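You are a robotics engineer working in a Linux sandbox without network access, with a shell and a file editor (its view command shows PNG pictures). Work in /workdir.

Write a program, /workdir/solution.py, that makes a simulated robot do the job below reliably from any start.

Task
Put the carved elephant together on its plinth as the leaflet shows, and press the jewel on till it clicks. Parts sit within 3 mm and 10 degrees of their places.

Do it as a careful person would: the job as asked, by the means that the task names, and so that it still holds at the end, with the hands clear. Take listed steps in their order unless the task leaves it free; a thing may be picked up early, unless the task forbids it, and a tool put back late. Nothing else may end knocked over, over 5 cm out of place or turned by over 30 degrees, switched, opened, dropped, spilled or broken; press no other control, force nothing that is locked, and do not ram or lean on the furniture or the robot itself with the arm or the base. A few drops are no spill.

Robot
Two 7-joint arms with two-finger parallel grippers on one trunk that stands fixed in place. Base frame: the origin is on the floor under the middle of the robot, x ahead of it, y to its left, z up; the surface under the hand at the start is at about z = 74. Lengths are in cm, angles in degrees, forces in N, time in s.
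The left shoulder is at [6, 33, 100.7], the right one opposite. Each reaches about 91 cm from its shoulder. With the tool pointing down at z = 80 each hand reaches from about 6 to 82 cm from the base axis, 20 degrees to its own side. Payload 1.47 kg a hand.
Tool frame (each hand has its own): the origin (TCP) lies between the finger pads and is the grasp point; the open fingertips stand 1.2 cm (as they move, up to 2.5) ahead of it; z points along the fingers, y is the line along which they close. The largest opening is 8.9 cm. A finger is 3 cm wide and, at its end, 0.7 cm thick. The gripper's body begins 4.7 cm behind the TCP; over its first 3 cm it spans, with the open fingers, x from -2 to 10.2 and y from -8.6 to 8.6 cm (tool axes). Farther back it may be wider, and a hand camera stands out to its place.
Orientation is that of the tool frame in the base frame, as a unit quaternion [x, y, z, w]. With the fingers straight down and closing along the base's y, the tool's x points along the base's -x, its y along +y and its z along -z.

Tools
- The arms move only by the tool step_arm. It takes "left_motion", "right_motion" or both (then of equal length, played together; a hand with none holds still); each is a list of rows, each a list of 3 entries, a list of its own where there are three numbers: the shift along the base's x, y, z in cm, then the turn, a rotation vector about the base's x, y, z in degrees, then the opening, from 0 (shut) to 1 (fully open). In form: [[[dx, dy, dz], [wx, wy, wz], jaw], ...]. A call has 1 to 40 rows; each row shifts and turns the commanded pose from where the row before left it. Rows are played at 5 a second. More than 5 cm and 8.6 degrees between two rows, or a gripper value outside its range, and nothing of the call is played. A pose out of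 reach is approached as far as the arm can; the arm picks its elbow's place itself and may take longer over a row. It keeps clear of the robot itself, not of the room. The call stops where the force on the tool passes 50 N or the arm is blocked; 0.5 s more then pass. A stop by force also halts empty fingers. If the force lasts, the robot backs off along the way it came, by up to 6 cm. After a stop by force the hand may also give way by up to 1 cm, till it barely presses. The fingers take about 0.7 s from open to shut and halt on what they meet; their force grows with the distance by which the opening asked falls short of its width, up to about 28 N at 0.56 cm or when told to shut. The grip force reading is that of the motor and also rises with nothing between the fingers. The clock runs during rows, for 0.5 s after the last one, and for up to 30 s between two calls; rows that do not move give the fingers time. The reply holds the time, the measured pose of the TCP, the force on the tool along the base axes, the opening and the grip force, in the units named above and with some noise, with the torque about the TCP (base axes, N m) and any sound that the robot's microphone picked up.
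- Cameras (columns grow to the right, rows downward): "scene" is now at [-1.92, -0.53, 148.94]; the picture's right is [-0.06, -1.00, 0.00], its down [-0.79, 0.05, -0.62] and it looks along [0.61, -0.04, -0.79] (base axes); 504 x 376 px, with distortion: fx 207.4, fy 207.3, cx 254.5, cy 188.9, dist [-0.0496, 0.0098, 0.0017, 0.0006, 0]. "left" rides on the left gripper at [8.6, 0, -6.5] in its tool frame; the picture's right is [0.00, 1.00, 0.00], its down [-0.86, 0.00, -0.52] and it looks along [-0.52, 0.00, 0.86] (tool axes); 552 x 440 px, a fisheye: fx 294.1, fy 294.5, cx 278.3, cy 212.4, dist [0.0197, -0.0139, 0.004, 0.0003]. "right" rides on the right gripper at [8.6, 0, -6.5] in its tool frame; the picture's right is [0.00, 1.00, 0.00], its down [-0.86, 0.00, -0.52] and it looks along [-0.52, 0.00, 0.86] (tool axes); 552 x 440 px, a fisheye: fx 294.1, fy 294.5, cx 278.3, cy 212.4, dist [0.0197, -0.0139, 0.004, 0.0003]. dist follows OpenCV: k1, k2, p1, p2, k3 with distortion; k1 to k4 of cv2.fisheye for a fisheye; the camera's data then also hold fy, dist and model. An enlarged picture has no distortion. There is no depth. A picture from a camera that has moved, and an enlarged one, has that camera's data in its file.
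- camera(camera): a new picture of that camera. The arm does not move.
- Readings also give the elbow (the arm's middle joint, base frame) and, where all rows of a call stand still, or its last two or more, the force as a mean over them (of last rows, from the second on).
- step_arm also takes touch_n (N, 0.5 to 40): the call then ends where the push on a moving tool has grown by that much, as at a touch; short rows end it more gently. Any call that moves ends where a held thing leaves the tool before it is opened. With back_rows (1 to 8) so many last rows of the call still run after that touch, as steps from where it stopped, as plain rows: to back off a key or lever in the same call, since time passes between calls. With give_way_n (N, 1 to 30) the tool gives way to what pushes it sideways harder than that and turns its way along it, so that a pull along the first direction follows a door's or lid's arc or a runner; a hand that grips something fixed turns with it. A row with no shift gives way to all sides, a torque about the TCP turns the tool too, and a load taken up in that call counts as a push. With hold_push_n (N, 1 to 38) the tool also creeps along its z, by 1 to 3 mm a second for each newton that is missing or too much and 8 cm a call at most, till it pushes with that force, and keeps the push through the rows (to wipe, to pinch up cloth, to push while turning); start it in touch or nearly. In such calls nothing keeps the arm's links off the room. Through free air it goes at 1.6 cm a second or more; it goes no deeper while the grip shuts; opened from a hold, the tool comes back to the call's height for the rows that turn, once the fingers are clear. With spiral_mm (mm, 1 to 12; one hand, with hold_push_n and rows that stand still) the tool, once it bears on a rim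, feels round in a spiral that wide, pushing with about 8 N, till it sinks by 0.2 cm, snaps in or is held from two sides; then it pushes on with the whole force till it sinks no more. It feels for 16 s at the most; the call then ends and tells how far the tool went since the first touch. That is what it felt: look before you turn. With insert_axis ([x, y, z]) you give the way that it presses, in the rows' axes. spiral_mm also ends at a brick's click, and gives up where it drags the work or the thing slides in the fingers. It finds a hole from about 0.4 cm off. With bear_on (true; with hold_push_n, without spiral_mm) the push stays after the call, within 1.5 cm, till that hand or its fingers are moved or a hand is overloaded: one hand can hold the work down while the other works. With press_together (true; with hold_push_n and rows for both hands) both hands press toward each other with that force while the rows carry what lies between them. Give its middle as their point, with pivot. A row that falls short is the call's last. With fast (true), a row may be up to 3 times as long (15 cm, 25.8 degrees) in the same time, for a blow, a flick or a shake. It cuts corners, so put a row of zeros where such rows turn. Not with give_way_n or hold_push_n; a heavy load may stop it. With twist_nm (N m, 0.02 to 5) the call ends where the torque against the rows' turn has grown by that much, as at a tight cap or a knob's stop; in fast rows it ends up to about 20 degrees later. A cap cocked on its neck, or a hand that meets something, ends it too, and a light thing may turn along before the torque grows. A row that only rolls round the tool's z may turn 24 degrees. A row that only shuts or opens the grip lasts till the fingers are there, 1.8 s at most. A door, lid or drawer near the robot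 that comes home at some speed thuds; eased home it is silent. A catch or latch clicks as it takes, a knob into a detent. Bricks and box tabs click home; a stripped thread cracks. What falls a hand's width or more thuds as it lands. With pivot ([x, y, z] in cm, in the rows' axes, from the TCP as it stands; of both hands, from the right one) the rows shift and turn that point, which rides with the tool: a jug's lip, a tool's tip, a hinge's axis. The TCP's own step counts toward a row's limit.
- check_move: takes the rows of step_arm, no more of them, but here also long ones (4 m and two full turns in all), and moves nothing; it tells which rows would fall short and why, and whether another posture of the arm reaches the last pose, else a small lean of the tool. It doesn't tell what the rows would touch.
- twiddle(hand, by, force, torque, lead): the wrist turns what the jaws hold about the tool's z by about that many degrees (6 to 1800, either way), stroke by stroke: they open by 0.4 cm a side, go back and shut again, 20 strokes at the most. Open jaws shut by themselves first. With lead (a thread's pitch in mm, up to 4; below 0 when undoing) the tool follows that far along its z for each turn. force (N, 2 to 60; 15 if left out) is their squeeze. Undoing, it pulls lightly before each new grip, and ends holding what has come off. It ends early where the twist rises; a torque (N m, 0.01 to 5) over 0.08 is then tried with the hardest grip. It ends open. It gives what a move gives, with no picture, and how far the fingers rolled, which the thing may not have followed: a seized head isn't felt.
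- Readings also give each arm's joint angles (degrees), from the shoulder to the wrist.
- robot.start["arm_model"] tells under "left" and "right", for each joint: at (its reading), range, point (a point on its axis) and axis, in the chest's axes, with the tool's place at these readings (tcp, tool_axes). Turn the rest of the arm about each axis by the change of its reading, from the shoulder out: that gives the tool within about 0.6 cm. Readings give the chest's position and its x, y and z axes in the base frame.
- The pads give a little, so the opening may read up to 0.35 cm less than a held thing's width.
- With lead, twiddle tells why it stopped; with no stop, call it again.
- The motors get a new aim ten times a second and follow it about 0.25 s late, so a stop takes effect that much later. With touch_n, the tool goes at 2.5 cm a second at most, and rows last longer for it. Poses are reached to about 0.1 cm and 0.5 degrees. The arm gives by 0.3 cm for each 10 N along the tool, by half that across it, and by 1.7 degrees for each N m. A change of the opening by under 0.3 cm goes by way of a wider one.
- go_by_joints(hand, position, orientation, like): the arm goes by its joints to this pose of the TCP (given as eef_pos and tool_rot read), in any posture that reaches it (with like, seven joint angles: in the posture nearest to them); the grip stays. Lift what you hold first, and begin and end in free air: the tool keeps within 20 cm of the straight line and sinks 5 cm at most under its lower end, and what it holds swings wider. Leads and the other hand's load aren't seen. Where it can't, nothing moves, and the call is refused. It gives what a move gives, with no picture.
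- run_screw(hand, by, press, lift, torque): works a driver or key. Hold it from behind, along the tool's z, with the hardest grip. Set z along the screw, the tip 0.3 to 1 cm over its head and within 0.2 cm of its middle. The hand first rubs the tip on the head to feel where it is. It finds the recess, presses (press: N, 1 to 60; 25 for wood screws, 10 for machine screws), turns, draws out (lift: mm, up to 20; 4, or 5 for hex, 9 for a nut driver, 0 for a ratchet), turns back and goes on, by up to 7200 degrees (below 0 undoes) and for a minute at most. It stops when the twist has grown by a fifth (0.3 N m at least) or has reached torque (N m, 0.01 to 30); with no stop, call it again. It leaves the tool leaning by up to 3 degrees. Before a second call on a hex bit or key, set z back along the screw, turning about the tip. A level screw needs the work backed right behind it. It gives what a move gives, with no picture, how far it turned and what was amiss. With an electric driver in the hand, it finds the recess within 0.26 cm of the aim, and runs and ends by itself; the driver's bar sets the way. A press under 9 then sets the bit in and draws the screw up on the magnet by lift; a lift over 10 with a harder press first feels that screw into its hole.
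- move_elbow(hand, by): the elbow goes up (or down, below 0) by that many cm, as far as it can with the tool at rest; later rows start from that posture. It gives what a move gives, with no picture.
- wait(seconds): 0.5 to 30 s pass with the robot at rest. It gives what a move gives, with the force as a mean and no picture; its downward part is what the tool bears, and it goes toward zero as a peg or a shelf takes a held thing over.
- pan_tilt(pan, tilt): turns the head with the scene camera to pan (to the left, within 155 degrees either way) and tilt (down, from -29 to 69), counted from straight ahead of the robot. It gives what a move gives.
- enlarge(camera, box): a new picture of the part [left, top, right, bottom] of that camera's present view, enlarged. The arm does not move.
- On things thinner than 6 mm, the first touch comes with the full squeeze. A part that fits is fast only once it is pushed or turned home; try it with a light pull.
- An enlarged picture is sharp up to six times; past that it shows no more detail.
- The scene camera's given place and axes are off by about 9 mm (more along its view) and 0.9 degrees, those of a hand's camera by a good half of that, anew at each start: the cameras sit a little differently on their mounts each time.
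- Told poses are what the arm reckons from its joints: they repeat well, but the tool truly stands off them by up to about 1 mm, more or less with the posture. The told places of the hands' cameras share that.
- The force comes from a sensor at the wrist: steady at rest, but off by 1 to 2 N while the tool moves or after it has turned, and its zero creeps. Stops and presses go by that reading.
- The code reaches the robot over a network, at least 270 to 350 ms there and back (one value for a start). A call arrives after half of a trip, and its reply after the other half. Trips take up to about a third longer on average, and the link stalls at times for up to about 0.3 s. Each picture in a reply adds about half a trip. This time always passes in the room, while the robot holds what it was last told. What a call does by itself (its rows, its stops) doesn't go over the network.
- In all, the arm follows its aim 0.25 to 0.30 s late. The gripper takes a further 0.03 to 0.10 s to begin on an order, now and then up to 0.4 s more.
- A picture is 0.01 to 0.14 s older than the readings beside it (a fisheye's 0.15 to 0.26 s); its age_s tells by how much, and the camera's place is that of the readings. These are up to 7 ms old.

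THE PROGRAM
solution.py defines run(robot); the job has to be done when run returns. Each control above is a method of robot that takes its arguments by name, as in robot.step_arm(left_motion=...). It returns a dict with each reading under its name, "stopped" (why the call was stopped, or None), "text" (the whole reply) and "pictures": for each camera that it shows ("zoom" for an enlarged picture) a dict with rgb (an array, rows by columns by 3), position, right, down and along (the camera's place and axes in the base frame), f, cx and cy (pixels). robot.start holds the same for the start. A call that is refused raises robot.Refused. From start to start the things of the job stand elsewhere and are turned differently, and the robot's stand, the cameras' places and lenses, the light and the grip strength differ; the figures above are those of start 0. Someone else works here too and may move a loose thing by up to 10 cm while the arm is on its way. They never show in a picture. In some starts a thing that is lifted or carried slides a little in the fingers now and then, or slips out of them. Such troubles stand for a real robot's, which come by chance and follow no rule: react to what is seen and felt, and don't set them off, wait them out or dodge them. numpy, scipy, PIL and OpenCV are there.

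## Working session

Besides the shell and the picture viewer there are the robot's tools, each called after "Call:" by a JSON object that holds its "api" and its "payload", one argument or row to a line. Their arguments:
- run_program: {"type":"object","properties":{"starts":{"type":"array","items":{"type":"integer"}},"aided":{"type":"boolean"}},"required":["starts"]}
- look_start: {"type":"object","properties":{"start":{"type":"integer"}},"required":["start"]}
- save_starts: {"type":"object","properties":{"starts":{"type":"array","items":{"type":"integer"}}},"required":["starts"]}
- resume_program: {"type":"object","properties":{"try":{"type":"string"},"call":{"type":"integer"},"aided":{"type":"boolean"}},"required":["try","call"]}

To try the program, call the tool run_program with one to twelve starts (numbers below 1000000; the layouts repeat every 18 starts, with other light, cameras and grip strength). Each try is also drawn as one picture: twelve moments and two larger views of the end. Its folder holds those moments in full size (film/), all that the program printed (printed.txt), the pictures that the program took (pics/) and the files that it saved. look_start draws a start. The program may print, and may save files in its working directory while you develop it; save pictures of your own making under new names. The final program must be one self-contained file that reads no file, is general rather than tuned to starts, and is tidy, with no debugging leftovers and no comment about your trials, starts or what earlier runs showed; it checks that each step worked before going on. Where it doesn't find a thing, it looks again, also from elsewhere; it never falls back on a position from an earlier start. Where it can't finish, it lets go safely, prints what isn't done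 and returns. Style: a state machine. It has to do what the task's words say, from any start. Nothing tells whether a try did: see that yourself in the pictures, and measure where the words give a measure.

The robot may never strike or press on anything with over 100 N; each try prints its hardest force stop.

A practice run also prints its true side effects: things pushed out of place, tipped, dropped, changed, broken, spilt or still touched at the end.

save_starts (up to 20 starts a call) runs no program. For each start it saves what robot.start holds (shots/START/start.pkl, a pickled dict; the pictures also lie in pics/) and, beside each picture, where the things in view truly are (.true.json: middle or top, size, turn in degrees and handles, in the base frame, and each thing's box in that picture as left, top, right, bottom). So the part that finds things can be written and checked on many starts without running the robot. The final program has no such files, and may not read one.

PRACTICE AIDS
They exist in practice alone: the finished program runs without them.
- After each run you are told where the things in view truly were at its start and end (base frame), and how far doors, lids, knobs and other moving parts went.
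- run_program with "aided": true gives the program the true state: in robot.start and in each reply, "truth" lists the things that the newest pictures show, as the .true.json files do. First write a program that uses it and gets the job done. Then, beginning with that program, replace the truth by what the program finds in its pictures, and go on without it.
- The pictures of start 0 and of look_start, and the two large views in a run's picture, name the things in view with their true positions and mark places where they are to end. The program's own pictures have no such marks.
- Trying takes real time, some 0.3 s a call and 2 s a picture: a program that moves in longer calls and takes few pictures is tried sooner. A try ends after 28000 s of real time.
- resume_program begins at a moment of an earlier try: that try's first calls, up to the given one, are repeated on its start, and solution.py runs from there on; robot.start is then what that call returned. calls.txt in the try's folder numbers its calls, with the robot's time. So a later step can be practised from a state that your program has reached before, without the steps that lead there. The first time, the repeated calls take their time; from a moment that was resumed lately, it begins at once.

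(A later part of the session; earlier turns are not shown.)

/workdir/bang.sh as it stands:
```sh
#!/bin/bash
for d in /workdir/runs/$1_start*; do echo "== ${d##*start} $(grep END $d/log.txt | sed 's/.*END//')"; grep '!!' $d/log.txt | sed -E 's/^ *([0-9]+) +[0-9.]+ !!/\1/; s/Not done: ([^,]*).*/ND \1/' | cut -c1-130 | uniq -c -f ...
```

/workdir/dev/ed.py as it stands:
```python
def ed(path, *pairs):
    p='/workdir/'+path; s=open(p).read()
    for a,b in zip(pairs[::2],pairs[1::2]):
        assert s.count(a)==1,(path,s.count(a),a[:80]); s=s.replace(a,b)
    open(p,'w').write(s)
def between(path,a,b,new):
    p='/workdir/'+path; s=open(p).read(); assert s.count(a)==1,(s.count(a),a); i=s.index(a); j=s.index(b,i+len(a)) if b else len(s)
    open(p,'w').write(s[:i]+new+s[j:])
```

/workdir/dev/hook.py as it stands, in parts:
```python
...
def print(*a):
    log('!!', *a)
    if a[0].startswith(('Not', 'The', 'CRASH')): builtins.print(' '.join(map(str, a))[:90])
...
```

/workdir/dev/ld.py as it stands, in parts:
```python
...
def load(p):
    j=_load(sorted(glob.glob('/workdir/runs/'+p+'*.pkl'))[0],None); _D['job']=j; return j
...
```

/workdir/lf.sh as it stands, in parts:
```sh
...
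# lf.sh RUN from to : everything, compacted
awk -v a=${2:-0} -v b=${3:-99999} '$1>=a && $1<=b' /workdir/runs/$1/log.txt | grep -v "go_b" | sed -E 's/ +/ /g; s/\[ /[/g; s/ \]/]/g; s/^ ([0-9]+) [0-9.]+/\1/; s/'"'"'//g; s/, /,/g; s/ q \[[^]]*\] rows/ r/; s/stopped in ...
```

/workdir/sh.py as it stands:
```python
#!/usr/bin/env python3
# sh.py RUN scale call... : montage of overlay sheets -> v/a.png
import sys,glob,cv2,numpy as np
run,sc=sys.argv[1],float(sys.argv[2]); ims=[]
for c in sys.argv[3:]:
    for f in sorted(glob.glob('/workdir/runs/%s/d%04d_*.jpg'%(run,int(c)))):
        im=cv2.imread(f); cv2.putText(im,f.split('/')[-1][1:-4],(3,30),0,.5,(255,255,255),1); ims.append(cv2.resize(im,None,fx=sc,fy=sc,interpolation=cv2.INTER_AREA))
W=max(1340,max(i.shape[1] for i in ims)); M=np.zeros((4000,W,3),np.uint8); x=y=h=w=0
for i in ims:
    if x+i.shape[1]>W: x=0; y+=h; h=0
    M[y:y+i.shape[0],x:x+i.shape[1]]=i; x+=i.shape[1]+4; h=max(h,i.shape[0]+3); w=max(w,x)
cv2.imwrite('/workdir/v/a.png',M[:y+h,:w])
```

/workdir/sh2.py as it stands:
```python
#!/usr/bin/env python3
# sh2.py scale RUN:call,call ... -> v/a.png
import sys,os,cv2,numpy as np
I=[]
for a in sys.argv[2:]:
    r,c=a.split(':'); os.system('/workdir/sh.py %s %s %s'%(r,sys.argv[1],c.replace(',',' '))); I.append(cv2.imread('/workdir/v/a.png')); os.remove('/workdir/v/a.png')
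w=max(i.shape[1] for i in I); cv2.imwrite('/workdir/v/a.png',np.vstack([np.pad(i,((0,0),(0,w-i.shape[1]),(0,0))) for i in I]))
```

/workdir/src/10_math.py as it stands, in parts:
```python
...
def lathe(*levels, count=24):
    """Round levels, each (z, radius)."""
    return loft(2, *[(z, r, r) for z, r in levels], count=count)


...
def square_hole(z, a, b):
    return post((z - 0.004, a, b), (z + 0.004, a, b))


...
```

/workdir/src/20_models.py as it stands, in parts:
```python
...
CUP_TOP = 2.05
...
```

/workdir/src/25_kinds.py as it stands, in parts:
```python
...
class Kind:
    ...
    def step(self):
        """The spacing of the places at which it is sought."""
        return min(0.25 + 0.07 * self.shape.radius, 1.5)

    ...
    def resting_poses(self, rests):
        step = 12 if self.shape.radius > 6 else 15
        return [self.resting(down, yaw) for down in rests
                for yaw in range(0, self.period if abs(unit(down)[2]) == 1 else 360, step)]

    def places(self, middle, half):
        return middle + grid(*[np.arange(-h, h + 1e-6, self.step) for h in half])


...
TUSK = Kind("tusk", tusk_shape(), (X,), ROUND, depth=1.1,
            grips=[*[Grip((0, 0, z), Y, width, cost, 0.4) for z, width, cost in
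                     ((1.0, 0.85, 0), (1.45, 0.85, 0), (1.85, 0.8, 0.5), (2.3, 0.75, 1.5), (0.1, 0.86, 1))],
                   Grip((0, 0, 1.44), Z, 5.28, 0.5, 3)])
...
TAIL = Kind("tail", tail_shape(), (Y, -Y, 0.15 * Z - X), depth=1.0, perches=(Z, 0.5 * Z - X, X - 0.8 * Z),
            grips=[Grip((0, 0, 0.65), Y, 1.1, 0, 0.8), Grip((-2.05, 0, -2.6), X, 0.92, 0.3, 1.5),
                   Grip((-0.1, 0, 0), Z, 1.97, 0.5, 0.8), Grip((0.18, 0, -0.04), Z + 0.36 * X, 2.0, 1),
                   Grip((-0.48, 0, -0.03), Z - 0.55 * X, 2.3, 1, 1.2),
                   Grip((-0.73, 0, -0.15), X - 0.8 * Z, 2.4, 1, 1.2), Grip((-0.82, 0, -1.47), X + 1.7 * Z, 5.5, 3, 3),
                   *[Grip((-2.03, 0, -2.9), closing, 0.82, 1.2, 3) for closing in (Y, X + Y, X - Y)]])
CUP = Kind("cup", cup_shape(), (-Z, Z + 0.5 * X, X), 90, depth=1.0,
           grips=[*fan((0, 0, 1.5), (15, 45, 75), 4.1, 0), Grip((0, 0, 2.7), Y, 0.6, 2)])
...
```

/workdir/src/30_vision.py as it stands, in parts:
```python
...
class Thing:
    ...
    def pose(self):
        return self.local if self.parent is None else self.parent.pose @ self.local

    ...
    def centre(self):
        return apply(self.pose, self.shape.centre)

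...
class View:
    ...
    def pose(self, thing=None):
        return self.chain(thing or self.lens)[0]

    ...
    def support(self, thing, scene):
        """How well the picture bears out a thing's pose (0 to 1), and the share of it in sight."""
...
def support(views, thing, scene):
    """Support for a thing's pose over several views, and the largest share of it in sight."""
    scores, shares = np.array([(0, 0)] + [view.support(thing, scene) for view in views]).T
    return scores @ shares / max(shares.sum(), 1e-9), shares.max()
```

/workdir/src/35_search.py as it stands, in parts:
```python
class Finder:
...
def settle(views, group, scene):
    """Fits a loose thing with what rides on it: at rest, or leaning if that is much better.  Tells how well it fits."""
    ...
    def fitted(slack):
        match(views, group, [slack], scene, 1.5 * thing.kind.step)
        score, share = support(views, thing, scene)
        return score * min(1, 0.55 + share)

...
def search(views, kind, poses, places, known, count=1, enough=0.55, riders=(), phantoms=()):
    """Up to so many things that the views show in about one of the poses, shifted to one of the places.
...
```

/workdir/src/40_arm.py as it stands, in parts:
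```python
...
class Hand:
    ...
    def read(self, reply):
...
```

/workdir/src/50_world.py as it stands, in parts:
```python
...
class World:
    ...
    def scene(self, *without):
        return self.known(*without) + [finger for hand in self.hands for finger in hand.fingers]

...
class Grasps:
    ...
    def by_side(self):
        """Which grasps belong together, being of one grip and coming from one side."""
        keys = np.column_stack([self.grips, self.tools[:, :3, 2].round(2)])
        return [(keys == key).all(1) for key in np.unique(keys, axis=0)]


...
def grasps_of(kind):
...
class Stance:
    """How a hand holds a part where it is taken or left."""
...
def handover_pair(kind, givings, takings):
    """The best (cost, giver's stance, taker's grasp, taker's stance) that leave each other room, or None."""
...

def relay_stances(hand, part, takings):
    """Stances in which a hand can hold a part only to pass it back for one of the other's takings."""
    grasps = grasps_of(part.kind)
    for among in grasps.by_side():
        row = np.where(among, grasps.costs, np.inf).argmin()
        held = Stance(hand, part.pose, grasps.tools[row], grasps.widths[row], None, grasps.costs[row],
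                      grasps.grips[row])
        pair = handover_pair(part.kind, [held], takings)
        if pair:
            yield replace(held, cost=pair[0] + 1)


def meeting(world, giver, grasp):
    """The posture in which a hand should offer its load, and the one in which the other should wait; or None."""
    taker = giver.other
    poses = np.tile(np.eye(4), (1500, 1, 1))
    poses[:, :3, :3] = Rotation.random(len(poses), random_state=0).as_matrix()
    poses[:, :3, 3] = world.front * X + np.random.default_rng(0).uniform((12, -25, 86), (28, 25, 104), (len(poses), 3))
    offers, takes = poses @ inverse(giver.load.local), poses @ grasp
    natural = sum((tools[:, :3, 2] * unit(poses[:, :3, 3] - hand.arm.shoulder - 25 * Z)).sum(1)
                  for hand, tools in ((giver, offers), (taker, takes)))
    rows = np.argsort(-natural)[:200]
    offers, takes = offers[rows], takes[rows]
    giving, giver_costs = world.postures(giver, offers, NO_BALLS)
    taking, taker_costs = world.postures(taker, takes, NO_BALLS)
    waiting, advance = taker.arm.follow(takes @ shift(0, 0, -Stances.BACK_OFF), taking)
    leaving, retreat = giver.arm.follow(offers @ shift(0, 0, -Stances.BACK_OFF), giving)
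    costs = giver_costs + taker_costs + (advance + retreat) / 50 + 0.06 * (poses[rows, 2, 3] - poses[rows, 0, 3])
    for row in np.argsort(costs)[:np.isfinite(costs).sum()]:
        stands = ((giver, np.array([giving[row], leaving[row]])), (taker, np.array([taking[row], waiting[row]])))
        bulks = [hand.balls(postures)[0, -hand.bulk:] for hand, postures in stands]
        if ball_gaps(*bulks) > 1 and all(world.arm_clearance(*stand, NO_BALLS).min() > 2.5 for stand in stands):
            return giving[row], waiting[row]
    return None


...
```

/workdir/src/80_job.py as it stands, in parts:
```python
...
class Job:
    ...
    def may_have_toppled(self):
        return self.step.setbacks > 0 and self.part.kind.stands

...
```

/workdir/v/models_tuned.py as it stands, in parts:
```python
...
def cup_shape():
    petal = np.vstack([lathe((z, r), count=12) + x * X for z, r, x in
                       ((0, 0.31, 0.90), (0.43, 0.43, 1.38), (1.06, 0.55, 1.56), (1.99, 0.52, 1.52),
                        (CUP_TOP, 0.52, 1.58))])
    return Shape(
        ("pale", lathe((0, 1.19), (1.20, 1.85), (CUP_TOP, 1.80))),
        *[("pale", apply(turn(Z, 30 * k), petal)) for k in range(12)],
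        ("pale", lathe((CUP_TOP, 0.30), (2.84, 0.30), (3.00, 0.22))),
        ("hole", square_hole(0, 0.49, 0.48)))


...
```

```bash
cd /workdir && awk '$1>=804 && $1<=1090' runs/035_start134/log.txt | grep -E "fit cup|!!|stance|touch_n': 4|SET_DOWN|HAND_OVER" | sed -E 's/ +/ /g; s/\[ /[/g; s/moved [^]]*\]//; s/ F \[[^]]*\] w/ w/; s/ q \[[^]]*\]//; s/stopped in row.*asked/TOUCH/; s/\b0\.([0-9])/.\1/g; s/^ ([0-9]+) [0-9.]+/\1/' | tr -d "'" | cut -c1-170 | head -60; grep -n "PETAL" src/*.py; grep -n "def cup_shape" -A14 src/20_models.py
```

```text
804 step l [47.9 24.42 85.77] w 4.15 rows 14 {touch_n: 4} 
804 !! TEST DROP cup tilt 92 from 9.4
806 !! cup: dropped for test
817 fit cup [s, l, r]  doubt .083 sup [.87 1. ] true-est [-.06 .03 -.02] yaw -9.0/81 tilt 0
817 stance left cost .7 tilt 15 tip [.16 .16 .63] dir [.18 .18 -.97]
821 fit cup [s, l, r, l]  doubt .058 sup [.88 1. ] true-est [-.05 .01 -.02] yaw -9.0/81 tilt 0
827 fit cup [l, s]  doubt .043 sup [.8 1. ] true-est [-.05 .01 -.06] yaw -9.0/80 tilt 1
827 stance left cost .3 tilt 16 tip [-.15 .16 .65] dir [-.19 .19 -.96]
833 fit cup [s, l, r]  doubt .082 sup [.82 1. ] ref [.76 .5 ] err [.15 6.87 .19] true-est [-0. .04 .01] yaw 110.0/-161 tilt 2
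834 step l [50.7 .39 92.24] w 4.2 rows 11 {touch_n: 4} 
845 fit cup [s, l, r, r, r]  doubt .057 sup [.81 1. ] ref [.84 .41] err [.08 1.89 1.19] true-est [.11 .03 -.03] yaw 110.0/-161 tilt 2
847 step l [50.75 .37 91.14] w 4.2 rows 17 {touch_n: 4} TOUCH; the commanded pose now lies on the rows line, as far along as t
847 !! cup: its square hole is not in line with the peg; turning it on by a petal
860 fit cup [l, s]  doubt .042 sup [.79 1. ] true-est [-.08 .06 -.07] yaw 110.0/-130 tilt 2
863 fit cup [s, l, r]  doubt .088 sup [.84 1. ] true-est [-.09 .07 -.09] yaw 110.0/-130 tilt 2
863 stance left cost .3 tilt 17 tip [-.12 .21 .66] dir [-.09 .29 -.95]
868 fit cup [s, l, r]  doubt .084 sup [.85 1. ] ref [.74 .51] err [.15 6.97 .36] true-est [-.03 .04 .01] yaw 79.0/-161 tilt 1
869 step l [50.85 .66 92.14] w 4.2 rows 11 {touch_n: 4} 
879 fit cup [l, r, r, r]  doubt .056 sup [.8 1. ] ref [.77 .19] err [.11 1.82 .96] true-est [.07 -.03 .03] yaw 79.0/-161 tilt 1
881 step l [50.89 .59 91.31] w 4.2 rows 17 {touch_n: 4} TOUCH; the commanded pose now lies on the rows line, as far along as th
881 !! cup: its square hole is not in line with the peg; turning it on by a petal
894 fit cup [l, s]  doubt .042 sup [.81 1. ] true-est [0. .1 -.03] yaw 79.0/-131 tilt 1
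900 fit cup [s, l, r, r]  doubt .069 sup [.87 1. ] true-est [.1 .04 -.02] yaw 79.0/-131 tilt 1
900 stance left cost .3 tilt 18 tip [.02 .27 .69] dir [.07 .31 -.95]
906 fit cup [s, l, r]  doubt .089 sup [.8 1. ] ref [.74 .51] err [.06 6.98 .68] true-est [-.03 .07 .02] yaw 139.0/-71 tilt 2
907 step l [50.67 .18 92.19] w 4.2 rows 11 {touch_n: 4} 
914 fit cup [s, l, r, r, r]  doubt .066 sup [.86 1. ] ref [.82 .43] err [.15 1.84 1.05] true-est [.04 .05 .01] yaw 139.0/-71 tilt 1
916 step l [50.72 .09 91.31] w 4.2 rows 17 {touch_n: 4} TOUCH; the commanded pose now lies on the rows line, as far along as th
916 !! cup: its square hole is not in line with the peg; turning it on by a petal
928 fit cup [l, s]  doubt .042 sup [.82 1. ] true-est [-.05 .05 .01] yaw 139.0/-41 tilt 2
931 fit cup [s, l, r]  doubt .089 sup [.67 1. ] true-est [-.14 .03 .05] yaw 139.0/-42 tilt 2
931 fit cup [s, l, r]  doubt .086 sup [.82 1. ] true-est [-.06 .04 0. ] yaw 139.0/-42 tilt 2
931 stance left cost .3 tilt 19 tip [.15 .23 .69] dir [.22 .24 -.95]
936 fit cup [s, l, r]  doubt .084 sup [.83 1. ] ref [.76 .5 ] err [.05 6.97 1.05] true-est [-.07 .05 .01] yaw 109.0/-71 tilt 2
937 step l [50.74 .46 92.19] w 4.2 rows 11 {touch_n: 4} 
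948 fit cup [s, l, r, r, r]  doubt .059 sup [.83 1. ] ref [.84 .43] err [.15 1.84 .96] true-est [.06 .07 .01] yaw 109.0/-71 tilt 1
950 step l [50.68 .4 91.11] w 4.2 rows 17 {touch_n: 4} TOUCH; the commanded pose now lies on the rows line, as far along as th
950 !! cup: its square hole is not in line with the peg; turning it on by a petal
962 fit cup [l, s]  doubt .042 sup [.8 1. ] true-est [-.08 .07 .03] yaw 109.0/-41 tilt 2
968 fit cup [s, l, r, r]  doubt .063 sup [.86 1. ] true-est [.02 .04 .04] yaw 109.0/-41 tilt 2
968 stance left cost .4 tilt 18 tip [.25 .11 .67] dir [.31 .08 -.95]
973 fit cup [s, l]  doubt .106 sup [.81 1. ] ref [.78 .49] err [.12 6.94 .7 ] true-est [-.03 .11 .01] yaw 169.0/19 tilt 2
974 step l [50.66 -.11 92.13] w 4.2 rows 11 {touch_n: 4} 
981 fit cup [s, l, r, r]  doubt .073 sup [.85 1. ] ref [.79 .43] err [.08 1.83 .3 ] true-est [.02 .1 .01] yaw 170.0/20 tilt 1
983 step l [50.73 -.2 91.3 ] w 4.2 rows 17 {touch_n: 4} TOUCH; the commanded pose now lies on the rows line, as far along as th
983 !! cup: its square hole is not in line with the peg; turning it on by a petal
995 fit cup [l, s]  doubt .042 sup [.82 1. ] true-est [-.09 0. .01] yaw 169.0/48 tilt 2
1000 1704.5 fit cup [s, l, r]  doubt .076 sup [.82 1. ] true-est [-.03 .05 .03] yaw 168.0/49 tilt 2
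1000 1704.5 stance left cost .3 tilt 18 tip [.28 -0. .67] dir [.31 -.06 -.95]
1006 1712.7 fit cup [s, l, r]  doubt .081 sup [.87 1. ] ref [.73 .5 ] err [.16 6.98 .44] true-est [-0. .05 -0. ] yaw 50.0/-70 tilt 1
1007 1718.8 step l [51.07 .78 92.17] w 4.2 rows 11 {touch_n: 4} 
1015 1727.8 fit cup [s, l, r, r, r]  doubt .059 sup [.76 1. ] ref [.82 .41] err [.08 1.9 .66] true-est [.03 .07 -.03] yaw 49.0/-71 tilt 1
1017 1736.4 step l [51.16 .63 91.3 ] w 4.2 rows 17 {touch_n: 4} TOUCH; the commanded pose now lies on the rows line, as far along as th
1017 1736.4 !! cup: its square hole is not in line with the peg; turning it on by a petal
1031 1747.2 fit cup [l, s]  doubt .042 sup [.87 1. ] true-est [-.04 .1 -.04] yaw 49.0/-41 tilt 2
1038 1761.0 fit cup [s, l, r, r]  doubt .064 sup [.85 1. ] true-est [.12 0. -0. ] yaw 49.0/-40 tilt 2
1038 1761.0 stance left cost .3 tilt 18 tip [.28 -0. .67] dir [.31 -.06 -.95]
1038 1761.0 SET_DOWN cup (real 2987 cpu 538)
1049 1807.6 fit cup [s, l]  doubt .080 sup [.9 1. ] true-est [-0. .08 -.02] yaw 60.0/-30 tilt 0
1049 1807.6 stance right cost .5 tilt 15 tip [.16 .16 .63] dir [.18 .18 -.97]
src/20_models.py:11:PETAL = 30
src/20_models.py:109:        *[("pale", apply(turn(Z, angle), petal)) for angle in range(0, 360, PETAL)],
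src/80_job.py:517:            self.part.local = self.part.local @ turn(Z, PETAL)
103:def cup_shape():
104-    petal = np.vstack([lathe((z, r), count=12) + x * X for z, r, x in
105-                       ((0, 0.31, 0.90), (0.43, 0.43, 1.38), (1.06, 0.55, 1.55), (1.95, 0.54, 1.55),
106-                        (CUP_TOP, 0.51, 1.55))])
107-    return Shape(
108-        ("pale", lathe((0, 1.19), (1.20, 1.85), (CUP_TOP, 1.80))),
109-        *[("pale", apply(turn(Z, angle), petal)) for angle in range(0, 360, PETAL)],
110-        ("pale", lathe((CUP_TOP, 0.30), (2.84, 0.30), (3.00, 0.22))))
111-
112-
113-def jewel_shape():
114-    foot, neck = (0.32, 0.81), (2.60, 0.49)
115-    return Shape(
116-        ("gold", lathe((0, 0.80), foot)),
117-        ("gold", lathe(foot, (0.73, 1.01), (1.38, 1.15), (1.98, 0.99), neck)),
```

```bash
cd /workdir && awk '$1>=859 && $1<=1260' runs/035_start131/log.txt | grep -E "fit cup|!!|SET_DOWN" | sed -E 's/ +/ /g; s/fit cup.*sup (\[[^]]*\]).*yaw/\1/; s/^ ?([0-9]+) [0-9.]+/\1/' | cut -c1-50 | awk 'NR%3==0' | head -30; ls runs/035_start131/d09[01]*; for r in 031 033 034; do ./bang.sh $r | grep -E "==|cup|short"; done | cut -c1-50 | paste -sd' ' | sed 's/==/\n/g; s/real [0-9]* cpu [0-9]*//g'
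```

```text
870 [0.48 1. ] -16.0/-47 tilt 0
886 [0.57 1. ] 172.0/-177 tilt 110
896 [0.53 1. ] 172.0/-168 tilt 110
912 [0.47 1. ] 171.0/-158 tilt 167
929 [0.52 0.99] 170.0/-157 tilt 167
944 [0.58 1. ] -100.0/-69 tilt 172
955 [0.52 1. ] -99.0/-69 tilt 171
973 [0.57 0.99] -101.0/-68 tilt 173
987 [0.51 0.94] 170.0/-159 tilt 155
999 [0.54 0.93] 170.0/-160 tilt 155
1009 [0.53 1. ] 173.0/-158 tilt 152
1019 !! cup: the part has shifted in the fingers
1036 [0.56 0.96] 173.0/-153 tilt 152
1051 [0.57 1. ] -100.0/-72 tilt 154
1068 [0.39 0.96] -100.0/-74 tilt 154
1083 [0.51 0.99] -97.0/-67 tilt 153
1095 [0.48 0.98] -97.0/-67 tilt 153
1100 SET_DOWN cup (real 3077 cpu 579)
1121 [0.72 1. ] 103.0/69 tilt 153
1145 [0.72 1. ] -139.0/-99 tilt 66
1165 [0.82 1. ] -8.0/22 tilt 2
1185 [0.81 1. ] -8.0/52 tilt 0
1203 !! cup: its square hole is not in line with t
1225 [0.73 1. ] -68.0/22 tilt 2
1245 [0.61 1. ] -68.0/21 tilt 0
runs/035_start131/d0902_carry_cup.jpg
runs/035_start131/d0912_align_cup.jpg

 61   
 73   2x 755 cup: its square hole is not in line with th 
 74   2x 677 cup: its square hole is not in line with th 
 77   2x 713 cup: its square hole is not in line with th 
 81   
 82  left tusk () 
 86   2x 735 cup: its square hole is not in line with th 
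 94   795 cup: the fingers did not get hold of the cup 
 101   
 102   694 cup: its square hole is not in line with the p 
 103   
 105   
 108   
 111   2x 751 cup: its square hole is not in line with th 
 114   
 116   2x 690 cup: its square hole is not in line with th 
 120   884 TEST DROP cup tilt 91 from 9.1 886 cup: dropped for test 946 cup: its square hole is not in line with the p 
 121   
 122   
 123   
 124   
 125   
 126   
 127  
```

```bash
cd /workdir && ./sh2.py 1 035_start131:896,912 && echo ok
```

```text
ok
```

View /workdir/v/a.png

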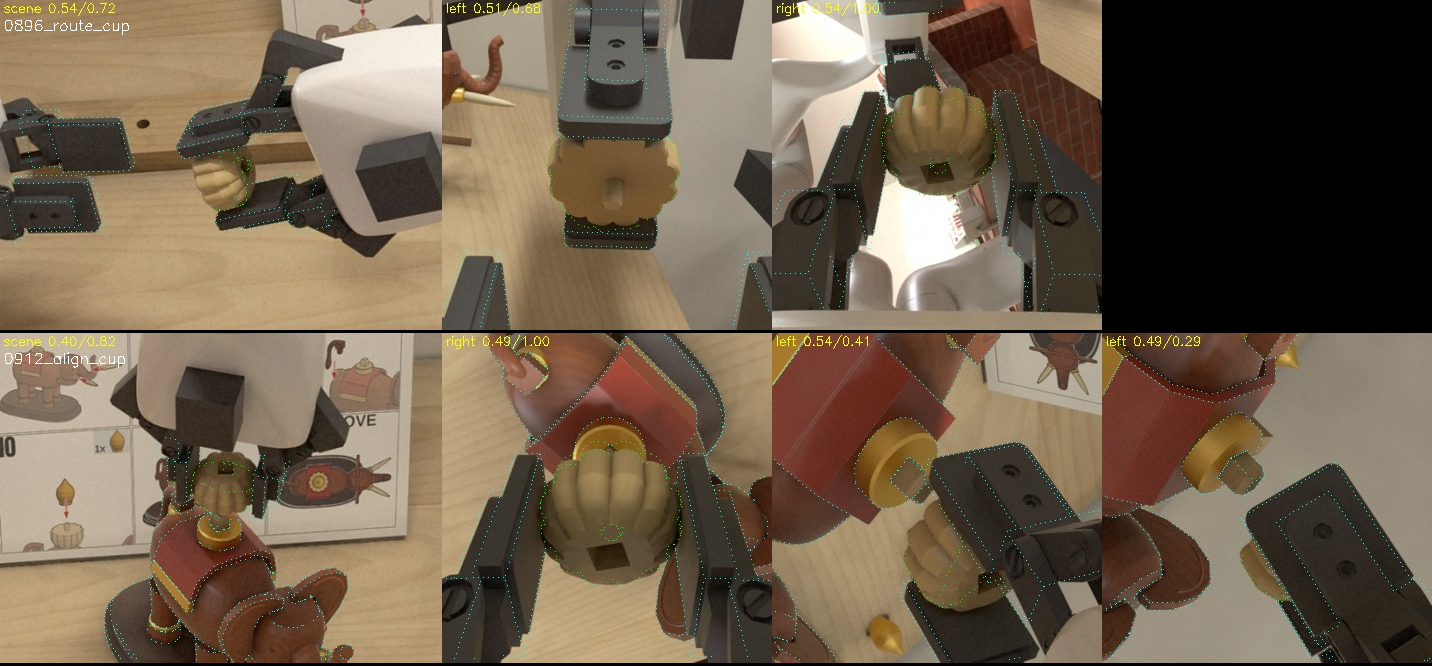

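```bash
cd /workdir && awk '$1>=854 && $1<=876' runs/035_start131/log.txt | sed -E 's/ +/ /g; s/ q \[[^]]*\]//' | cut -c1-200; ./sh2.py 1 035_start131:864,875 && echo ok
```

```text
 854 1499.8 stock cup 0.83 [ 59. -12.] MISSING []
 854 1499.8 CHOOSE cup (real 2375 cpu 375)
 854 1499.8 LOCATE cup (real 2375 cpu 375)
 857 1514.0 go_b r [ 55.55 -11.83 90.83] F [-0.1, 0.3, -0.7] w 7.18 dq 0 
 859 1515.3 fit cup ['s', 'l', 'r'] moved [-0.05 -0.21 0.05 -3.44 9.04 3.6 ] doubt 0.126 sup [0.87 1. ] true-est [-0.03 -0.04 0.12] yaw -17.0/-47 tilt 0
 859 1515.3 PLAN cup (real 2384 cpu 376)
 859 1515.3 stance left cost 1.1 tilt 13 tip [-0.16 -0.16 2.37] dir [-0.18 -0.18 0.97]
 859 1515.3 APPROACH cup (real 2410 cpu 396)
 860 1537.6 step l [ 41.17 25.05 115.88] F [0.0, 0.3, -0.6] w 4.99 rows 1 
 861 1539.7 go_b r [ 41.12 -25.12 115.96] F [0.0, 0.1, -0.4] w 7.18 dq 2 
 862 1543.0 go_b l [ 59.08 -10.26 83.75] F [0.2, 0.0, 0.2] w 4.99 dq 1 
 864 1544.4 fit cup ['s', 'l', 'r', 'l'] moved [-0. -0.02 0.14 -0.22 0.09 -0.01] doubt 0.107 sup [0.8 1. ] true-est [-0.04 -0.06 0.18] yaw -17.0/-47 tilt 0
 864 1544.4 PICK cup (real 2427 cpu 396)
 865 1546.2 step l [ 58.89 -10.84 81.16] F [0.1, -0.4, 0.3] w 4.99 rows 2 
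 866 1550.1 step l [ 58.83 -11.76 76.82] F [-0.3, 0.2, 0.1] w 4.99 rows 15 {'touch_n': 3.5} 
 867 1551.3 step l [ 58.85 -11.81 76.87] F [-0.2, 0.3, 0.2] w 4.17 rows 1 
 868 1554.1 step l [ 58.83 -11.82 83.9 ] F [0.2, 0.0, 0.0] w 4.17 rows 10 
 868 1554.1 ROUTE cup (real 2434 cpu 396)
 870 1554.1 fit cup ['l', 's'] moved [-0.06 -0.06 0.1 -0.53 0.53 -0.03] doubt 0.042 sup [0.48 1. ] true-est [ 0.08 -0.15 0.25] yaw -16.0/-47 tilt 0
 873 1559.7 go_b r [ 47.54 -24.68 89.84] F [-0.7, 0.5, -0.3] w 7.18 dq 1 
 875 1561.0 fit cup ['s', 'l', 'r'] moved [0.1 0.08 0.17 0.32 2.58 0.14] doubt 0.074 sup [0.54 1. ] true-est [0.05 0.07 0.43] yaw -16.0/-47 tilt 0
 875 1561.0 fit cup ['s', 'l', 'r'] moved [-0.04 0.03 0.01 0.69 1.05 -0.21] doubt 0.074 sup [0.52 1. ] true-est [0.06 0.07 0.44] yaw -16.0/-46 tilt 0
 875 1561.0 stance right cost 0.3 tilt 0 tip [0. 0. 0.] dir [ 0. 0. -1.]
 875 1561.0 HAND_OVER cup (real 2461 cpu 404)
 876 1571.0 go_b r [ 41.14 -25.04 115.93] F [0.0, 0.2, -0.8] w 7.18 dq 2 
ok
```

View /workdir/v/a.png

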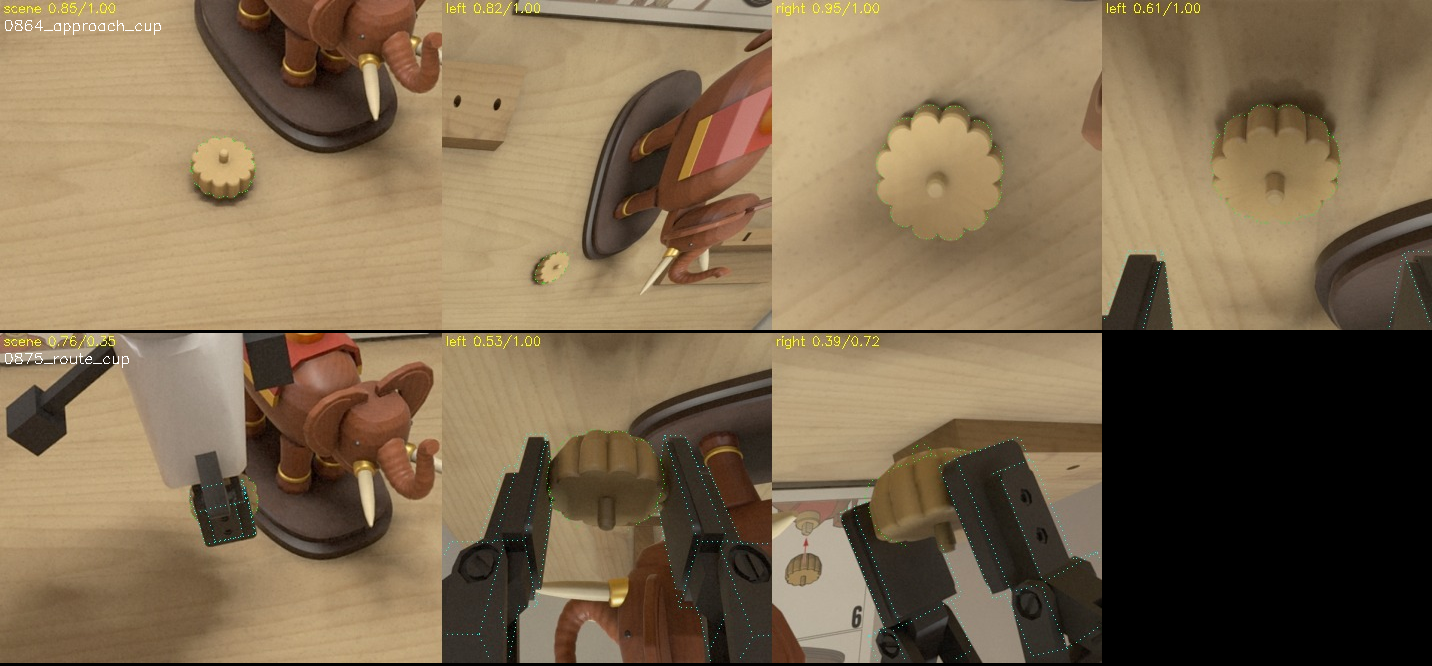

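```bash
cd /workdir && sed -n 1,60p src/20_models.py; sed -n 1,150p src/30_vision.py
```

```text
# ------------------------------------------------------------------ models
# A part's origin is where it bears on its carrier, and it goes on along its -z.

PLINTH_TOP = 1.80
LEG_TOP = 4.60
BACK_TOP = 5.60
NECK_TOP = 2.20
HEAD_TOP = 4.40
SADDLE_TOP = 1.30
CUP_TOP = 2.05
PETAL = 30
HOLDER_TOP = 5.20
LEG_HOLES = grid(SIDES, SIDES, [0]) * (3.00, 1.50, 0)
NECK = np.array([8.10, 0, NECK_TOP])
RUMP = np.array([-4.40, 0, 5.20])
EAR_SLOT = np.array([-0.40, 0.90, HEAD_TOP])
TUSK_SOCKET = shift(2.35, 1.74, 1.10) @ turn(Z, 28.5) @ turn(Y, 82.0)
TABLE_HEIGHT = 74.0
TABLE_HALF = np.array([31.8, 45.35, 0])


def plinth_shape():
    return Shape(
        ("dark", loft(3, (0, 9, 5), (0.70, 9, 5), count=72)),
        ("dark", loft(3, (0.70, 8.40, 4.40), (1.60, 8.65, 4.65), (PLINTH_TOP, 8.50, 4.50), count=72)),
        *[("hole", round_hole(PLINTH_TOP, 0.44) + at) for at in LEG_HOLES])


def leg_shape():
    waist = (2.40, 1.00)
    return Shape(
        ("red", lathe(waist, (LEG_TOP, 1.25))),
        ("red", lathe((1.38, 1.00), waist)),
        ("red", lathe((0, 1.19), (0.40, 1.18), (1, 1.02))),
        ("gold", lathe((1, 1.06), (1.38, 1.05))),
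        ("pale", lathe((-1, 0.28), (-0.77, 0.40), (0, 0.40))),
        ("pale", lathe((LEG_TOP, 0.40), (5.16, 0.40), (5.50, 0.24))))


def body_shape():
    return Shape(
        ("red", loft(2.77, (0, 4.90, 2.56), (0.80, 5.25, 2.74), (1.92, 5.60, 2.90), (3.36, 5.47, 2.82),
                     (4.77, 4.64, 2.38), (BACK_TOP, 2.75, 1.43))),
        ("red", loft(2.77, (0.83, 2.69, 1.04), (1.55, 3.32, 1.42), (NECK_TOP, 3.38, 1.50)) + 6.02 * X),
        ("pale", post((BACK_TOP, 0.45, 0.45), (7.68, 0.45, 0.45), (7.90, 0.33, 0.33))),
        ("pale", post((0, 0.55, 0.55), (1.38, 0.55, 0.55), (1.60, 0.43, 0.43)) + NECK),
        ("gold", lathe((-2, 0.82), (-0.13, 0.81), (0, 0.75)) + RUMP),
        ("hole", square_hole(0, 0.34, 0.34) + RUMP),
        *[("hole", round_hole(0, 0.45) + at) for at in LEG_HOLES])


def saddle_shape():
    half, top = 2.30, 0.38
    ridge, knee, hem = [(1.49, 0), (1.63, top)], [(2.54, -0.74), (2.88, -0.55)], [(2.96, -2.15), (3.32, -2.10)]
    return Shape(
        ("cloth", plate(half, *ridge, *[(-y, z) for y, z in ridge])),
        *mirrored("cloth", plate(half, *ridge, *knee)),
        *mirrored("cloth", plate(half, *knee, *hem)),
        *mirrored("gold", plate(half, *hem, (3.02, -3.01), (3.40, -2.99))),
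        ("gold", lathe((top, 1.40), (1.20, 1.40), (SADDLE_TOP, 1.30), count=32)),
# ------------------------------------------------------------------ vision

# How light, red and yellow each material looks beside the table top.
LOOKS = {
    "table": (0, 0, 0), "room": (-0.1, -0.3, -0.45), "paper": (0.4, -0.35, -0.45),
    "red": (-0.6, 1.2, -0.1), "cloth": (-0.4, 2.2, -0.4), "gold": (0, 0.35, 1.2),
    "pale": (0.05, 0, 0.1), "ivory": (0.3, -0.15, -0.2), "oak": (-0.35, 0.2, 0.1),
    "dark": (-0.8, -0.1, -0.5), "black": (-1.5, -0.4, -0.5), "hole": (-2.2, 0.5, 0),
}
CHANNELS = np.array([[1 / 3, 1 / 3, 1 / 3], [2.5, -2.5, 0], [0, 1.5, -1.5]], np.float32)


class Thing:
    """Something with a pose relative to its parent.  Without a kind it is a bare frame."""

    def __init__(self, kind=None, local=np.eye(4), parent=None):
        self.kind, self.shape, self.local, self.parent = kind, kind and kind.shape, local, parent

    @property
    def pose(self):
        return self.local if self.parent is None else self.parent.pose @ self.local

    @property
    def centre(self):
        return apply(self.pose, self.shape.centre)

    @property
    def bottom(self):
        return apply(self.pose, self.shape.points)[:, 2].min()

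    def put(self, pose, parent=None):
        self.parent, self.local = parent, pose if parent is None else inverse(parent.pose) @ pose

    def rides_on(self, other):
        return self is other or (self.parent is not None and self.parent.rides_on(other))


@dataclass
class Outline:
    """Sample points on the visible edges of a thing."""
    points: np.ndarray
    pixels: np.ndarray
    normals: np.ndarray
    contrasts: np.ndarray
    edges: np.ndarray
    share: float


def edge_evidence(steps, contrasts):
    """Strength of colour steps, chiefly of those that go the expected way."""
    trust = 0.8 * np.minimum(1, length(contrasts) / 0.7)
    return trust * np.maximum(0, (steps * unit(contrasts)).sum(-1)) + (1 - trust) * length(steps)


class View:
    """A picture without distortion, with the robot's state at that moment.

    The lens rides on a frame whose told pose may be a little off: by the wobble.
    """

    def __init__(self, lens, focal, centre, size, rgb=None, frozen=None, spheres=NO_BALLS, camera=None):
        self.lens, self.focal, self.centre, self.size = lens, focal, np.array(centre), np.array(size)
        self.rgb, self.frozen, self.spheres, self.camera = rgb, frozen or {}, spheres, camera
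        self.wobble = Thing()

    @cached_property
    def colours(self):
        return np.log(cv2.GaussianBlur(self.rgb.astype(np.float32), (0, 0), 0.8) + 14) @ CHANNELS.T

    def chain(self, thing):
        """The pose of a thing in this picture, and those of the frames that carry it."""
        if thing is None:
            return np.eye(4), {}
        pose, frames = self.chain(thing.parent)
        pose = frames[thing] = pose @ self.frozen.get(thing, thing.local)
        if thing is self.lens.parent:
            pose = frames[self.wobble] = pose @ self.wobble.local
        return pose, frames

    def pose(self, thing=None):
        return self.chain(thing or self.lens)[0]

    def project(self, points):
        seen = apply(inverse(self.pose()), points)
        return self.centre + self.focal * seen[..., :2] / np.maximum(seen[..., 2:], 1e-3)

    def margin(self, pixels):
        return np.minimum(pixels, self.size - 1 - pixels).min(-1)

    def contains(self, pixels, margin=3):
        return self.margin(pixels) > margin

    def scale(self, points):
        """Pixels per cm at the points."""
        return self.focal / np.maximum(apply(inverse(self.pose()), points)[..., 2], 2)

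    def behind_robot(self, points):
        eye = self.pose()[:3, 3]
        spheres = self.spheres[length(self.spheres[:, :3] - eye) > self.spheres[:, 3] + 2]
        along = unit(points - eye) @ (spheres[:, :3] - eye).T
        aside = length(spheres[:, :3] - eye) ** 2 - along ** 2
        return ((aside < spheres[:, 3] ** 2) & (along > 0) & (along < length(points - eye)[:, None])).any(1)

    def outline(self, thing, scene, spacing, margin=3):
        shape, pose, eye = thing.shape, self.pose(thing), self.pose()[:3, 3]
        ends, faces, owner = shape.edges
        facing = faces[..., :3] @ apply(inverse(pose), eye) + faces[..., 3] > 0
        sharp = (faces[:, 0, :3] * faces[:, 1, :3]).sum(1) < 0.62
        edges = np.flatnonzero((facing[:, 0] != facing[:, 1]) | (facing.all(1) & sharp))
        first, last = (apply(pose, shape.points[ends[edges, k]]) for k in (0, 1))
        runs = self.project(last) - self.project(first)
        lengths = np.minimum(length(runs), 3000) + 1e-9
        stations = np.arange(spacing / 2, lengths.sum(), spacing)
        rows = np.searchsorted(np.cumsum(lengths), stations)
        left = (np.cumsum(lengths)[rows] - stations) / lengths[rows]
        points, edges = last[rows] + (first - last)[rows] * left[:, None], edges[rows]
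        pixels, normals = self.project(points), unit(runs[rows, ::-1] * (1, -1))
        outward = self.project(points + 0.01 * faces[edges, :, :3].sum(1) @ pose[:3, :3].T) - pixels
        normals *= np.where((normals * outward).sum(1) < 0, -1, 1)[:, None]

        rays, depth = unit(points - eye), length(points - eye)
        gap, beyond = np.full(len(rays), np.inf), np.full(len(rays), "room", "U5")
        material, crease, own = shape.materials[owner[edges]], facing[edges].all(1), None
        for other in [thing] + [t for t in scene if t is not thing]:
            back = inverse(self.pose(other))
            middle = apply(self.pose(other), other.shape.centre) - eye
            near = np.flatnonzero(middle @ middle - (rays @ middle) ** 2 < other.shape.radius ** 2 + 0.1)
            near = near if own is None else near[own[near]]
            if len(near):
                hits = other.shape.cast(apply(back, eye), rays[near] @ back[:3, :3].T) - depth[near, None]
                if other is thing:
                    hits[np.arange(len(near)), owner[edges[near]]] = np.inf
                closer = hits.min(1) < gap[near]
                gap[near[closer]] = hits.min(1)[closer]
                beyond[near[closer]] = other.shape.materials[hits.argmin(1)[closer]]
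            if other is thing:
                own = (gap > -0.06) & ((beyond != material) | (gap > np.where(crease, 0.05, 0.5)))
        keep = own & (gap > -0.12) & self.contains(pixels, margin) & ~self.behind_robot(points)
        contrasts = np.array([np.subtract(LOOKS[b], LOOKS[m]) for m, b in zip(material[keep], beyond[keep])])
        contrasts = contrasts.reshape(-1, 3) * (~crease | (material == "hole"))[keep, None]
        return Outline(points[keep], pixels[keep], normals[keep], contrasts, edges[keep],
                       keep.sum() / max(own.sum(), 1))

    def edges_across(self, outline, reach):
        """Offsets (pixels) and strengths of the picture's edges across each sample."""
        offsets = np.arange(-int(reach) - 3, int(reach) + 4)
        spots = outline.pixels[:, None] + outline.normals[:, None] * offsets[:, None]
        along = outline.normals[:, None, ::-1] * (1, -1)
        profile = sum(cv2.remap(self.colours, (spots + k * along).astype(np.float32), None, cv2.INTER_LINEAR,
                                borderMode=cv2.BORDER_REPLICATE) for k in (-2, 0, 2)) / 3
```

```bash
cd /workdir && export OMP_NUM_THREADS=1 OPENBLAS_NUM_THREADS=1 && sed -n 150,237p src/30_vision.py && cat > v/t4.py <<'E'
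exec(open('/workdir/dev/ld.py').read())
_sheet=lambda *a,**k:None; _LOG=open('/dev/null','w')
def calls(run,a,b): return [int(l.split()[0]) for l in open('/workdir/runs/'+run+'/calls.txt') if 'enlarge' in l and a<int(l.split()[0])<=b]
run='035_start131'; j=load(run+'/s0859_PLAN'); p=j.part; st=j.study
print(p.bottom,j.world.table.pose[2,3],-p.pose[2,:3],st.support(p))
k=j.world.scene(p); places=CUP.places(np.append(p.centre[:2],74),(3,3,0))
for v in st.views:
  for downs in [[d] for d in CUP.rests]:
    for f in search([v],CUP,CUP.resting_poses(downs),places,k): s0=support([v],f,k)[0]; print(v.camera.name,downs,round(s0,2),round(settle(st.views,[f],k),2),round(f.bottom,2),-f.pose[2,:3])
E
python3 v/t4.py
```

```text
                                borderMode=cv2.BORDER_REPLICATE) for k in (-2, 0, 2)) / 3
        steps = profile[:, 3:] - profile[:, :-3]
        evidence = edge_evidence(steps, outline.contrasts[:, None])
        before, here, after = evidence[:, :-2], evidence[:, 1:-1], evidence[:, 2:]
        peak = (here > before) & (here >= after)
        fine = np.where(peak, 0.5 * (before - after) / np.minimum(before + after - 2 * here, -1e-6), 0)
        toward_light = 0.6 * steps[:, 1:-1, 0]  # on a logarithmic scale a blurred edge seems to lie in the dark
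        return offsets[1:-4] + 1.5 + fine + toward_light, here * peak

    def support(self, thing, scene):
        """How well the picture bears out a thing's pose (0 to 1), and the share of it in sight."""
        outline = self.outline(thing, scene, 4)
        if len(outline.points) < 6:
            return 0.0, 0.0
        blur = 0.8 + 0.025 * self.scale(outline.points.mean(0))
        offsets, strength = self.edges_across(outline, 3 * blur)
        needed = 0.04 + 0.08 * np.minimum(length(outline.contrasts), 1.5)[:, None]
        found = np.minimum(strength / needed / 2, 1) * np.exp(-0.5 * (offsets / blur) ** 4)
        return found.max(1).mean(), outline.share


class Slack:
    """How far a frame may be from a given local pose: six deviations, in the axes of `frame`."""

    def __init__(self, thing, deviations, local=None, frame=np.eye(4)):
        self.thing, self.frame = thing, frame
        self.deviations = np.repeat(deviations, 3) if len(deviations) == 2 else np.array(deviations)
        self.rest = (thing.local if local is None else local) @ frame

    def offset(self):
        return twist(inverse(self.rest) @ self.thing.local @ self.frame)

    def move(self, six):
        self.thing.local = self.thing.local @ self.frame @ untwist(six) @ inverse(self.frame)


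def sensitivity(view, thing, outline, slacks):
    """By how many pixels each sample moves across its edge for each freedom of the slacks."""
    camera, carrying_lens = view.chain(view.lens)
    carrying_thing = view.chain(thing)[1]
    seen = apply(inverse(camera), outline.points)
    lean = -(outline.normals * seen[:, :2]).sum(1) / seen[:, 2]
    pull = np.column_stack([outline.normals, lean]) * view.focal / seen[:, 2:] @ camera[:3, :3].T
    table = np.zeros((len(pull), len(slacks), 6))
    for column, slack in enumerate(slacks):
        for sign, frames in ((1, carrying_thing), (-1, carrying_lens)):
            if slack.thing in frames:
                frame = frames[slack.thing] @ slack.frame
                force = pull @ frame[:3, :3]
                moment = np.radians(np.cross(apply(inverse(frame), outline.points), force))
                table[:, column] += sign * np.hstack([force, moment])
    return table.reshape(len(pull), 6 * len(slacks))


def match(views, things, slacks, scene, reach):
    """Moves the slack frames till the things' outlines lie on edges, sought within reach (cm)."""
    stiffness = np.concatenate([slack.deviations for slack in slacks]) ** -2.0
    for span in np.geomspace(reach, 0.08, 2 + (reach > 0.15) + (reach > 0.6)):
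        terms = []
        for view, thing in itertools.product(views, things):
            outline = view.outline(thing, scene, np.clip(view.scale(view.pose(thing)[:3, 3]) / 6, 3, 8))
            if len(outline.points) > 3:
                scale = view.scale(outline.points.mean(0))
                offsets, strength = view.edges_across(outline, 2 + span * scale)
                terms.append((sensitivity(view, thing, outline, slacks), offsets,
                              np.minimum(strength, 0.7) ** 2, scale))
        start = np.concatenate([slack.offset() for slack in slacks])
        step = np.zeros(len(start))
        for fraction in np.geomspace(0.5, 0.15, 7):
            matrix, vector = np.diag(stiffness), -stiffness * start
            for table, offsets, strength, scale in terms:
                blur = 0.6 + fraction * span * scale
                odds = strength * np.exp(-0.5 * ((offsets - (table @ step)[:, None]) / blur) ** 2)
                total = odds.sum(1) + 1e-12
                weighted = table.T * total / (total + 0.01) / (1 + (0.04 + 0.5 * fraction * span) * scale) ** 2
                matrix = matrix + weighted @ table
                vector = vector + weighted @ ((odds * offsets).sum(1) / total)
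            step = np.linalg.solve(matrix, vector)
        for slack, six in zip(slacks, step.reshape(-1, 6)):
            slack.move(six)


def support(views, thing, scene):
    """Support for a thing's pose over several views, and the largest share of it in sight."""
    scores, shares = np.array([(0, 0)] + [view.support(thing, scene) for view in views]).T
    return scores @ shares / max(shares.sum(), 1e-9), shares.max()


73.94756815548254 73.94756815548254 [0.05 0.01 1.  ] (np.float64(0.8048811725719642), np.float64(1.0))
scene [array([-0., -0., -1.])] 0.94 0.89 74.01 [-0. -0. -1.]
scene [array([0.5, 0. , 1. ])] 0.81 0.89 73.88 [0.01 0.01 1.  ]
scene [array([1., 0., 0.])] 0.92 0.55 73.57 [ 0.99 -0.07  0.14]
left [array([-0., -0., -1.])] 0.86 0.88 74.01 [ 0. -0. -1.]
left [array([0.5, 0. , 1. ])] 0.86 0.88 73.88 [0.04 0.01 1.  ]
left [array([1., 0., 0.])] 0.68 0.48 73.57 [1.   0.06 0.01]
right [array([-0., -0., -1.])] 0.91 0.89 74.01 [ 0. -0. -1.]
right [array([0.5, 0. , 1. ])] 0.97 0.88 73.88 [0.03 0.01 1.  ]
right [array([1., 0., 0.])] 0.66 0.69 73.74 [0.59 0.   0.81]
```

```bash
cd /workdir && export OMP_NUM_THREADS=1 OPENBLAS_NUM_THREADS=1 && grep -n "def square_hole" -A3 src/10_math.py && cat > v/e.py <<'E'
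exec(open('/workdir/dev/ed.py').read())
ed('src/20_models.py','''        ("pale", lathe((CUP_TOP, 0.30), (2.84, 0.30), (3.00, 0.22))))''','''        ("pale", lathe((CUP_TOP, 0.30), (2.84, 0.30), (3.00, 0.22))),
        ("hole", square_hole(0, 0.49, 0.49)))''')
ed('src/25_kinds.py','''    @property
    def stands(self):
        """Whether it usually stands the right way up."""
        return self.rests[0] @ Z < 0

''','')
ed('src/80_job.py','''        return self.step.setbacks > 0 and self.part.kind.stands''','''        """The tusks and the tail lie flat anyway, and are often moved about before they are fitted."""
        return self.step.setbacks > (4 if self.part.kind in (TUSK, TAIL) else 0)''')
between('src/50_world.py','def relay_stances','def meeting','''def relay_stances(hand, part, takings):
    """Stances in which a hand can hold a part only to pass it back for one of the other's takings."""
    grasps = grasps_of(part.kind)
    for among in grasps.by_side():
        for row in sorted(np.flatnonzero(among), key=grasps.costs.item)[:6:2]:
            held = Stance(hand, part.pose, grasps.tools[row], grasps.widths[row], None, grasps.costs[row],
                          grasps.grips[row])
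            pair = handover_pair(part.kind, [held], takings)
            if pair:
                yield replace(held, cost=pair[0] + 1)


''')
E
python3 v/e.py; grep -n "def relay_stances" -A16 src/50_world.py; ./mk.sh -; python3 v/t4.py;  (timeout 500 python3 dev/tumble.py 035_start130 ear:0:0 ear:1:90 ear:3:200  > v/o1 2>&1 &  timeout 500 python3 dev/tumble.py 035_start136 ear:0:0 ear:1:120 ear:3:270 ear:4:30 > v/o2 2>&1; wait); cat v/o1 v/o2
```

```text
240:def square_hole(z, a, b):
241-    return post((z - 0.004, a, b), (z + 0.004, a, b))
242-
243-
329:def relay_stances(hand, part, takings):
330-    """Stances in which a hand can hold a part only to pass it back for one of the other's takings."""
331-    grasps = grasps_of(part.kind)
332-    for among in grasps.by_side():
333-        for row in sorted(np.flatnonzero(among), key=grasps.costs.item)[:6:2]:
334-            held = Stance(hand, part.pose, grasps.tools[row], grasps.widths[row], None, grasps.costs[row],
335-                          grasps.grips[row])
336-            pair = handover_pair(part.kind, [held], takings)
337-            if pair:
338-                yield replace(held, cost=pair[0] + 1)
339-
340-
341-def meeting(world, giver, grasp):
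342-    """The posture in which a hand should offer its load, and the one in which the other should wait; or None."""
343-    taker = giver.other
344-    poses = np.tile(np.eye(4), (1500, 1, 1))
345-    poses[:, :3, :3] = Rotation.random(len(poses), random_state=0).as_matrix()
73.94756815548254 73.94756815548254 [0.05 0.01 1.  ] (np.float64(0.6224224300346922), np.float64(1.0))
scene [array([-0., -0., -1.])] 0.94 0.89 74.0 [-0. -0. -1.]
scene [array([0.5, 0. , 1. ])] 0.68 0.67 73.87 [-0.01  0.05  1.  ]
scene [array([1., 0., 0.])] 0.68 0.4 73.58 [ 1.    0.   -0.02]
left [array([-0., -0., -1.])] 0.86 0.89 74.0 [ 0. -0. -1.]
left [array([0.5, 0. , 1. ])] 0.59 0.0 73.23 [ 0.25 -0.06  0.97]
left [array([1., 0., 0.])] 0.68 0.42 73.64 [ 1.    0.06 -0.06]
right [array([-0., -0., -1.])] 0.91 0.88 74.0 [ 0. -0. -1.]
right [array([0.5, 0. , 1. ])] 0.76 0.68 73.87 [-0.04 -0.01  1.  ]
start130 ear:0:0 [ 73. -19.] PHH! cpu 17 r3.4/0 l5.3/90 r1.7/30 r0.4/30 
start130 ear:1:90 [ 73. -19.] PHH! cpu 15 r3.5/0 l5.1/90 r1.7/15 r0.4/15 
start130 ear:3:200 [ 73. -19.] PH! cpu 19 r1.9/2 l1.7/15 l0.4/15 
start136 ear:0:0 [ 64. -26.] DPHH! cpu 23 r0.2/15 r3.4/0 l5.4/90 r1.8/30 r0.4/30 
start136 ear:1:120 [ 64. -26.] PHH! cpu 15 r3.7/0 l4.9/90 r1.8/30 r0.4/30 
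start136 ear:3:270 [ 64. -26.] PHH! cpu 17 r0.7/2 l4.3/88 r1.5/30 r0.4/30 
start136 ear:4:30 [ 62. -24.] PH! cpu 16 r2.3/6 l1.5/30 l0.4/30 
```

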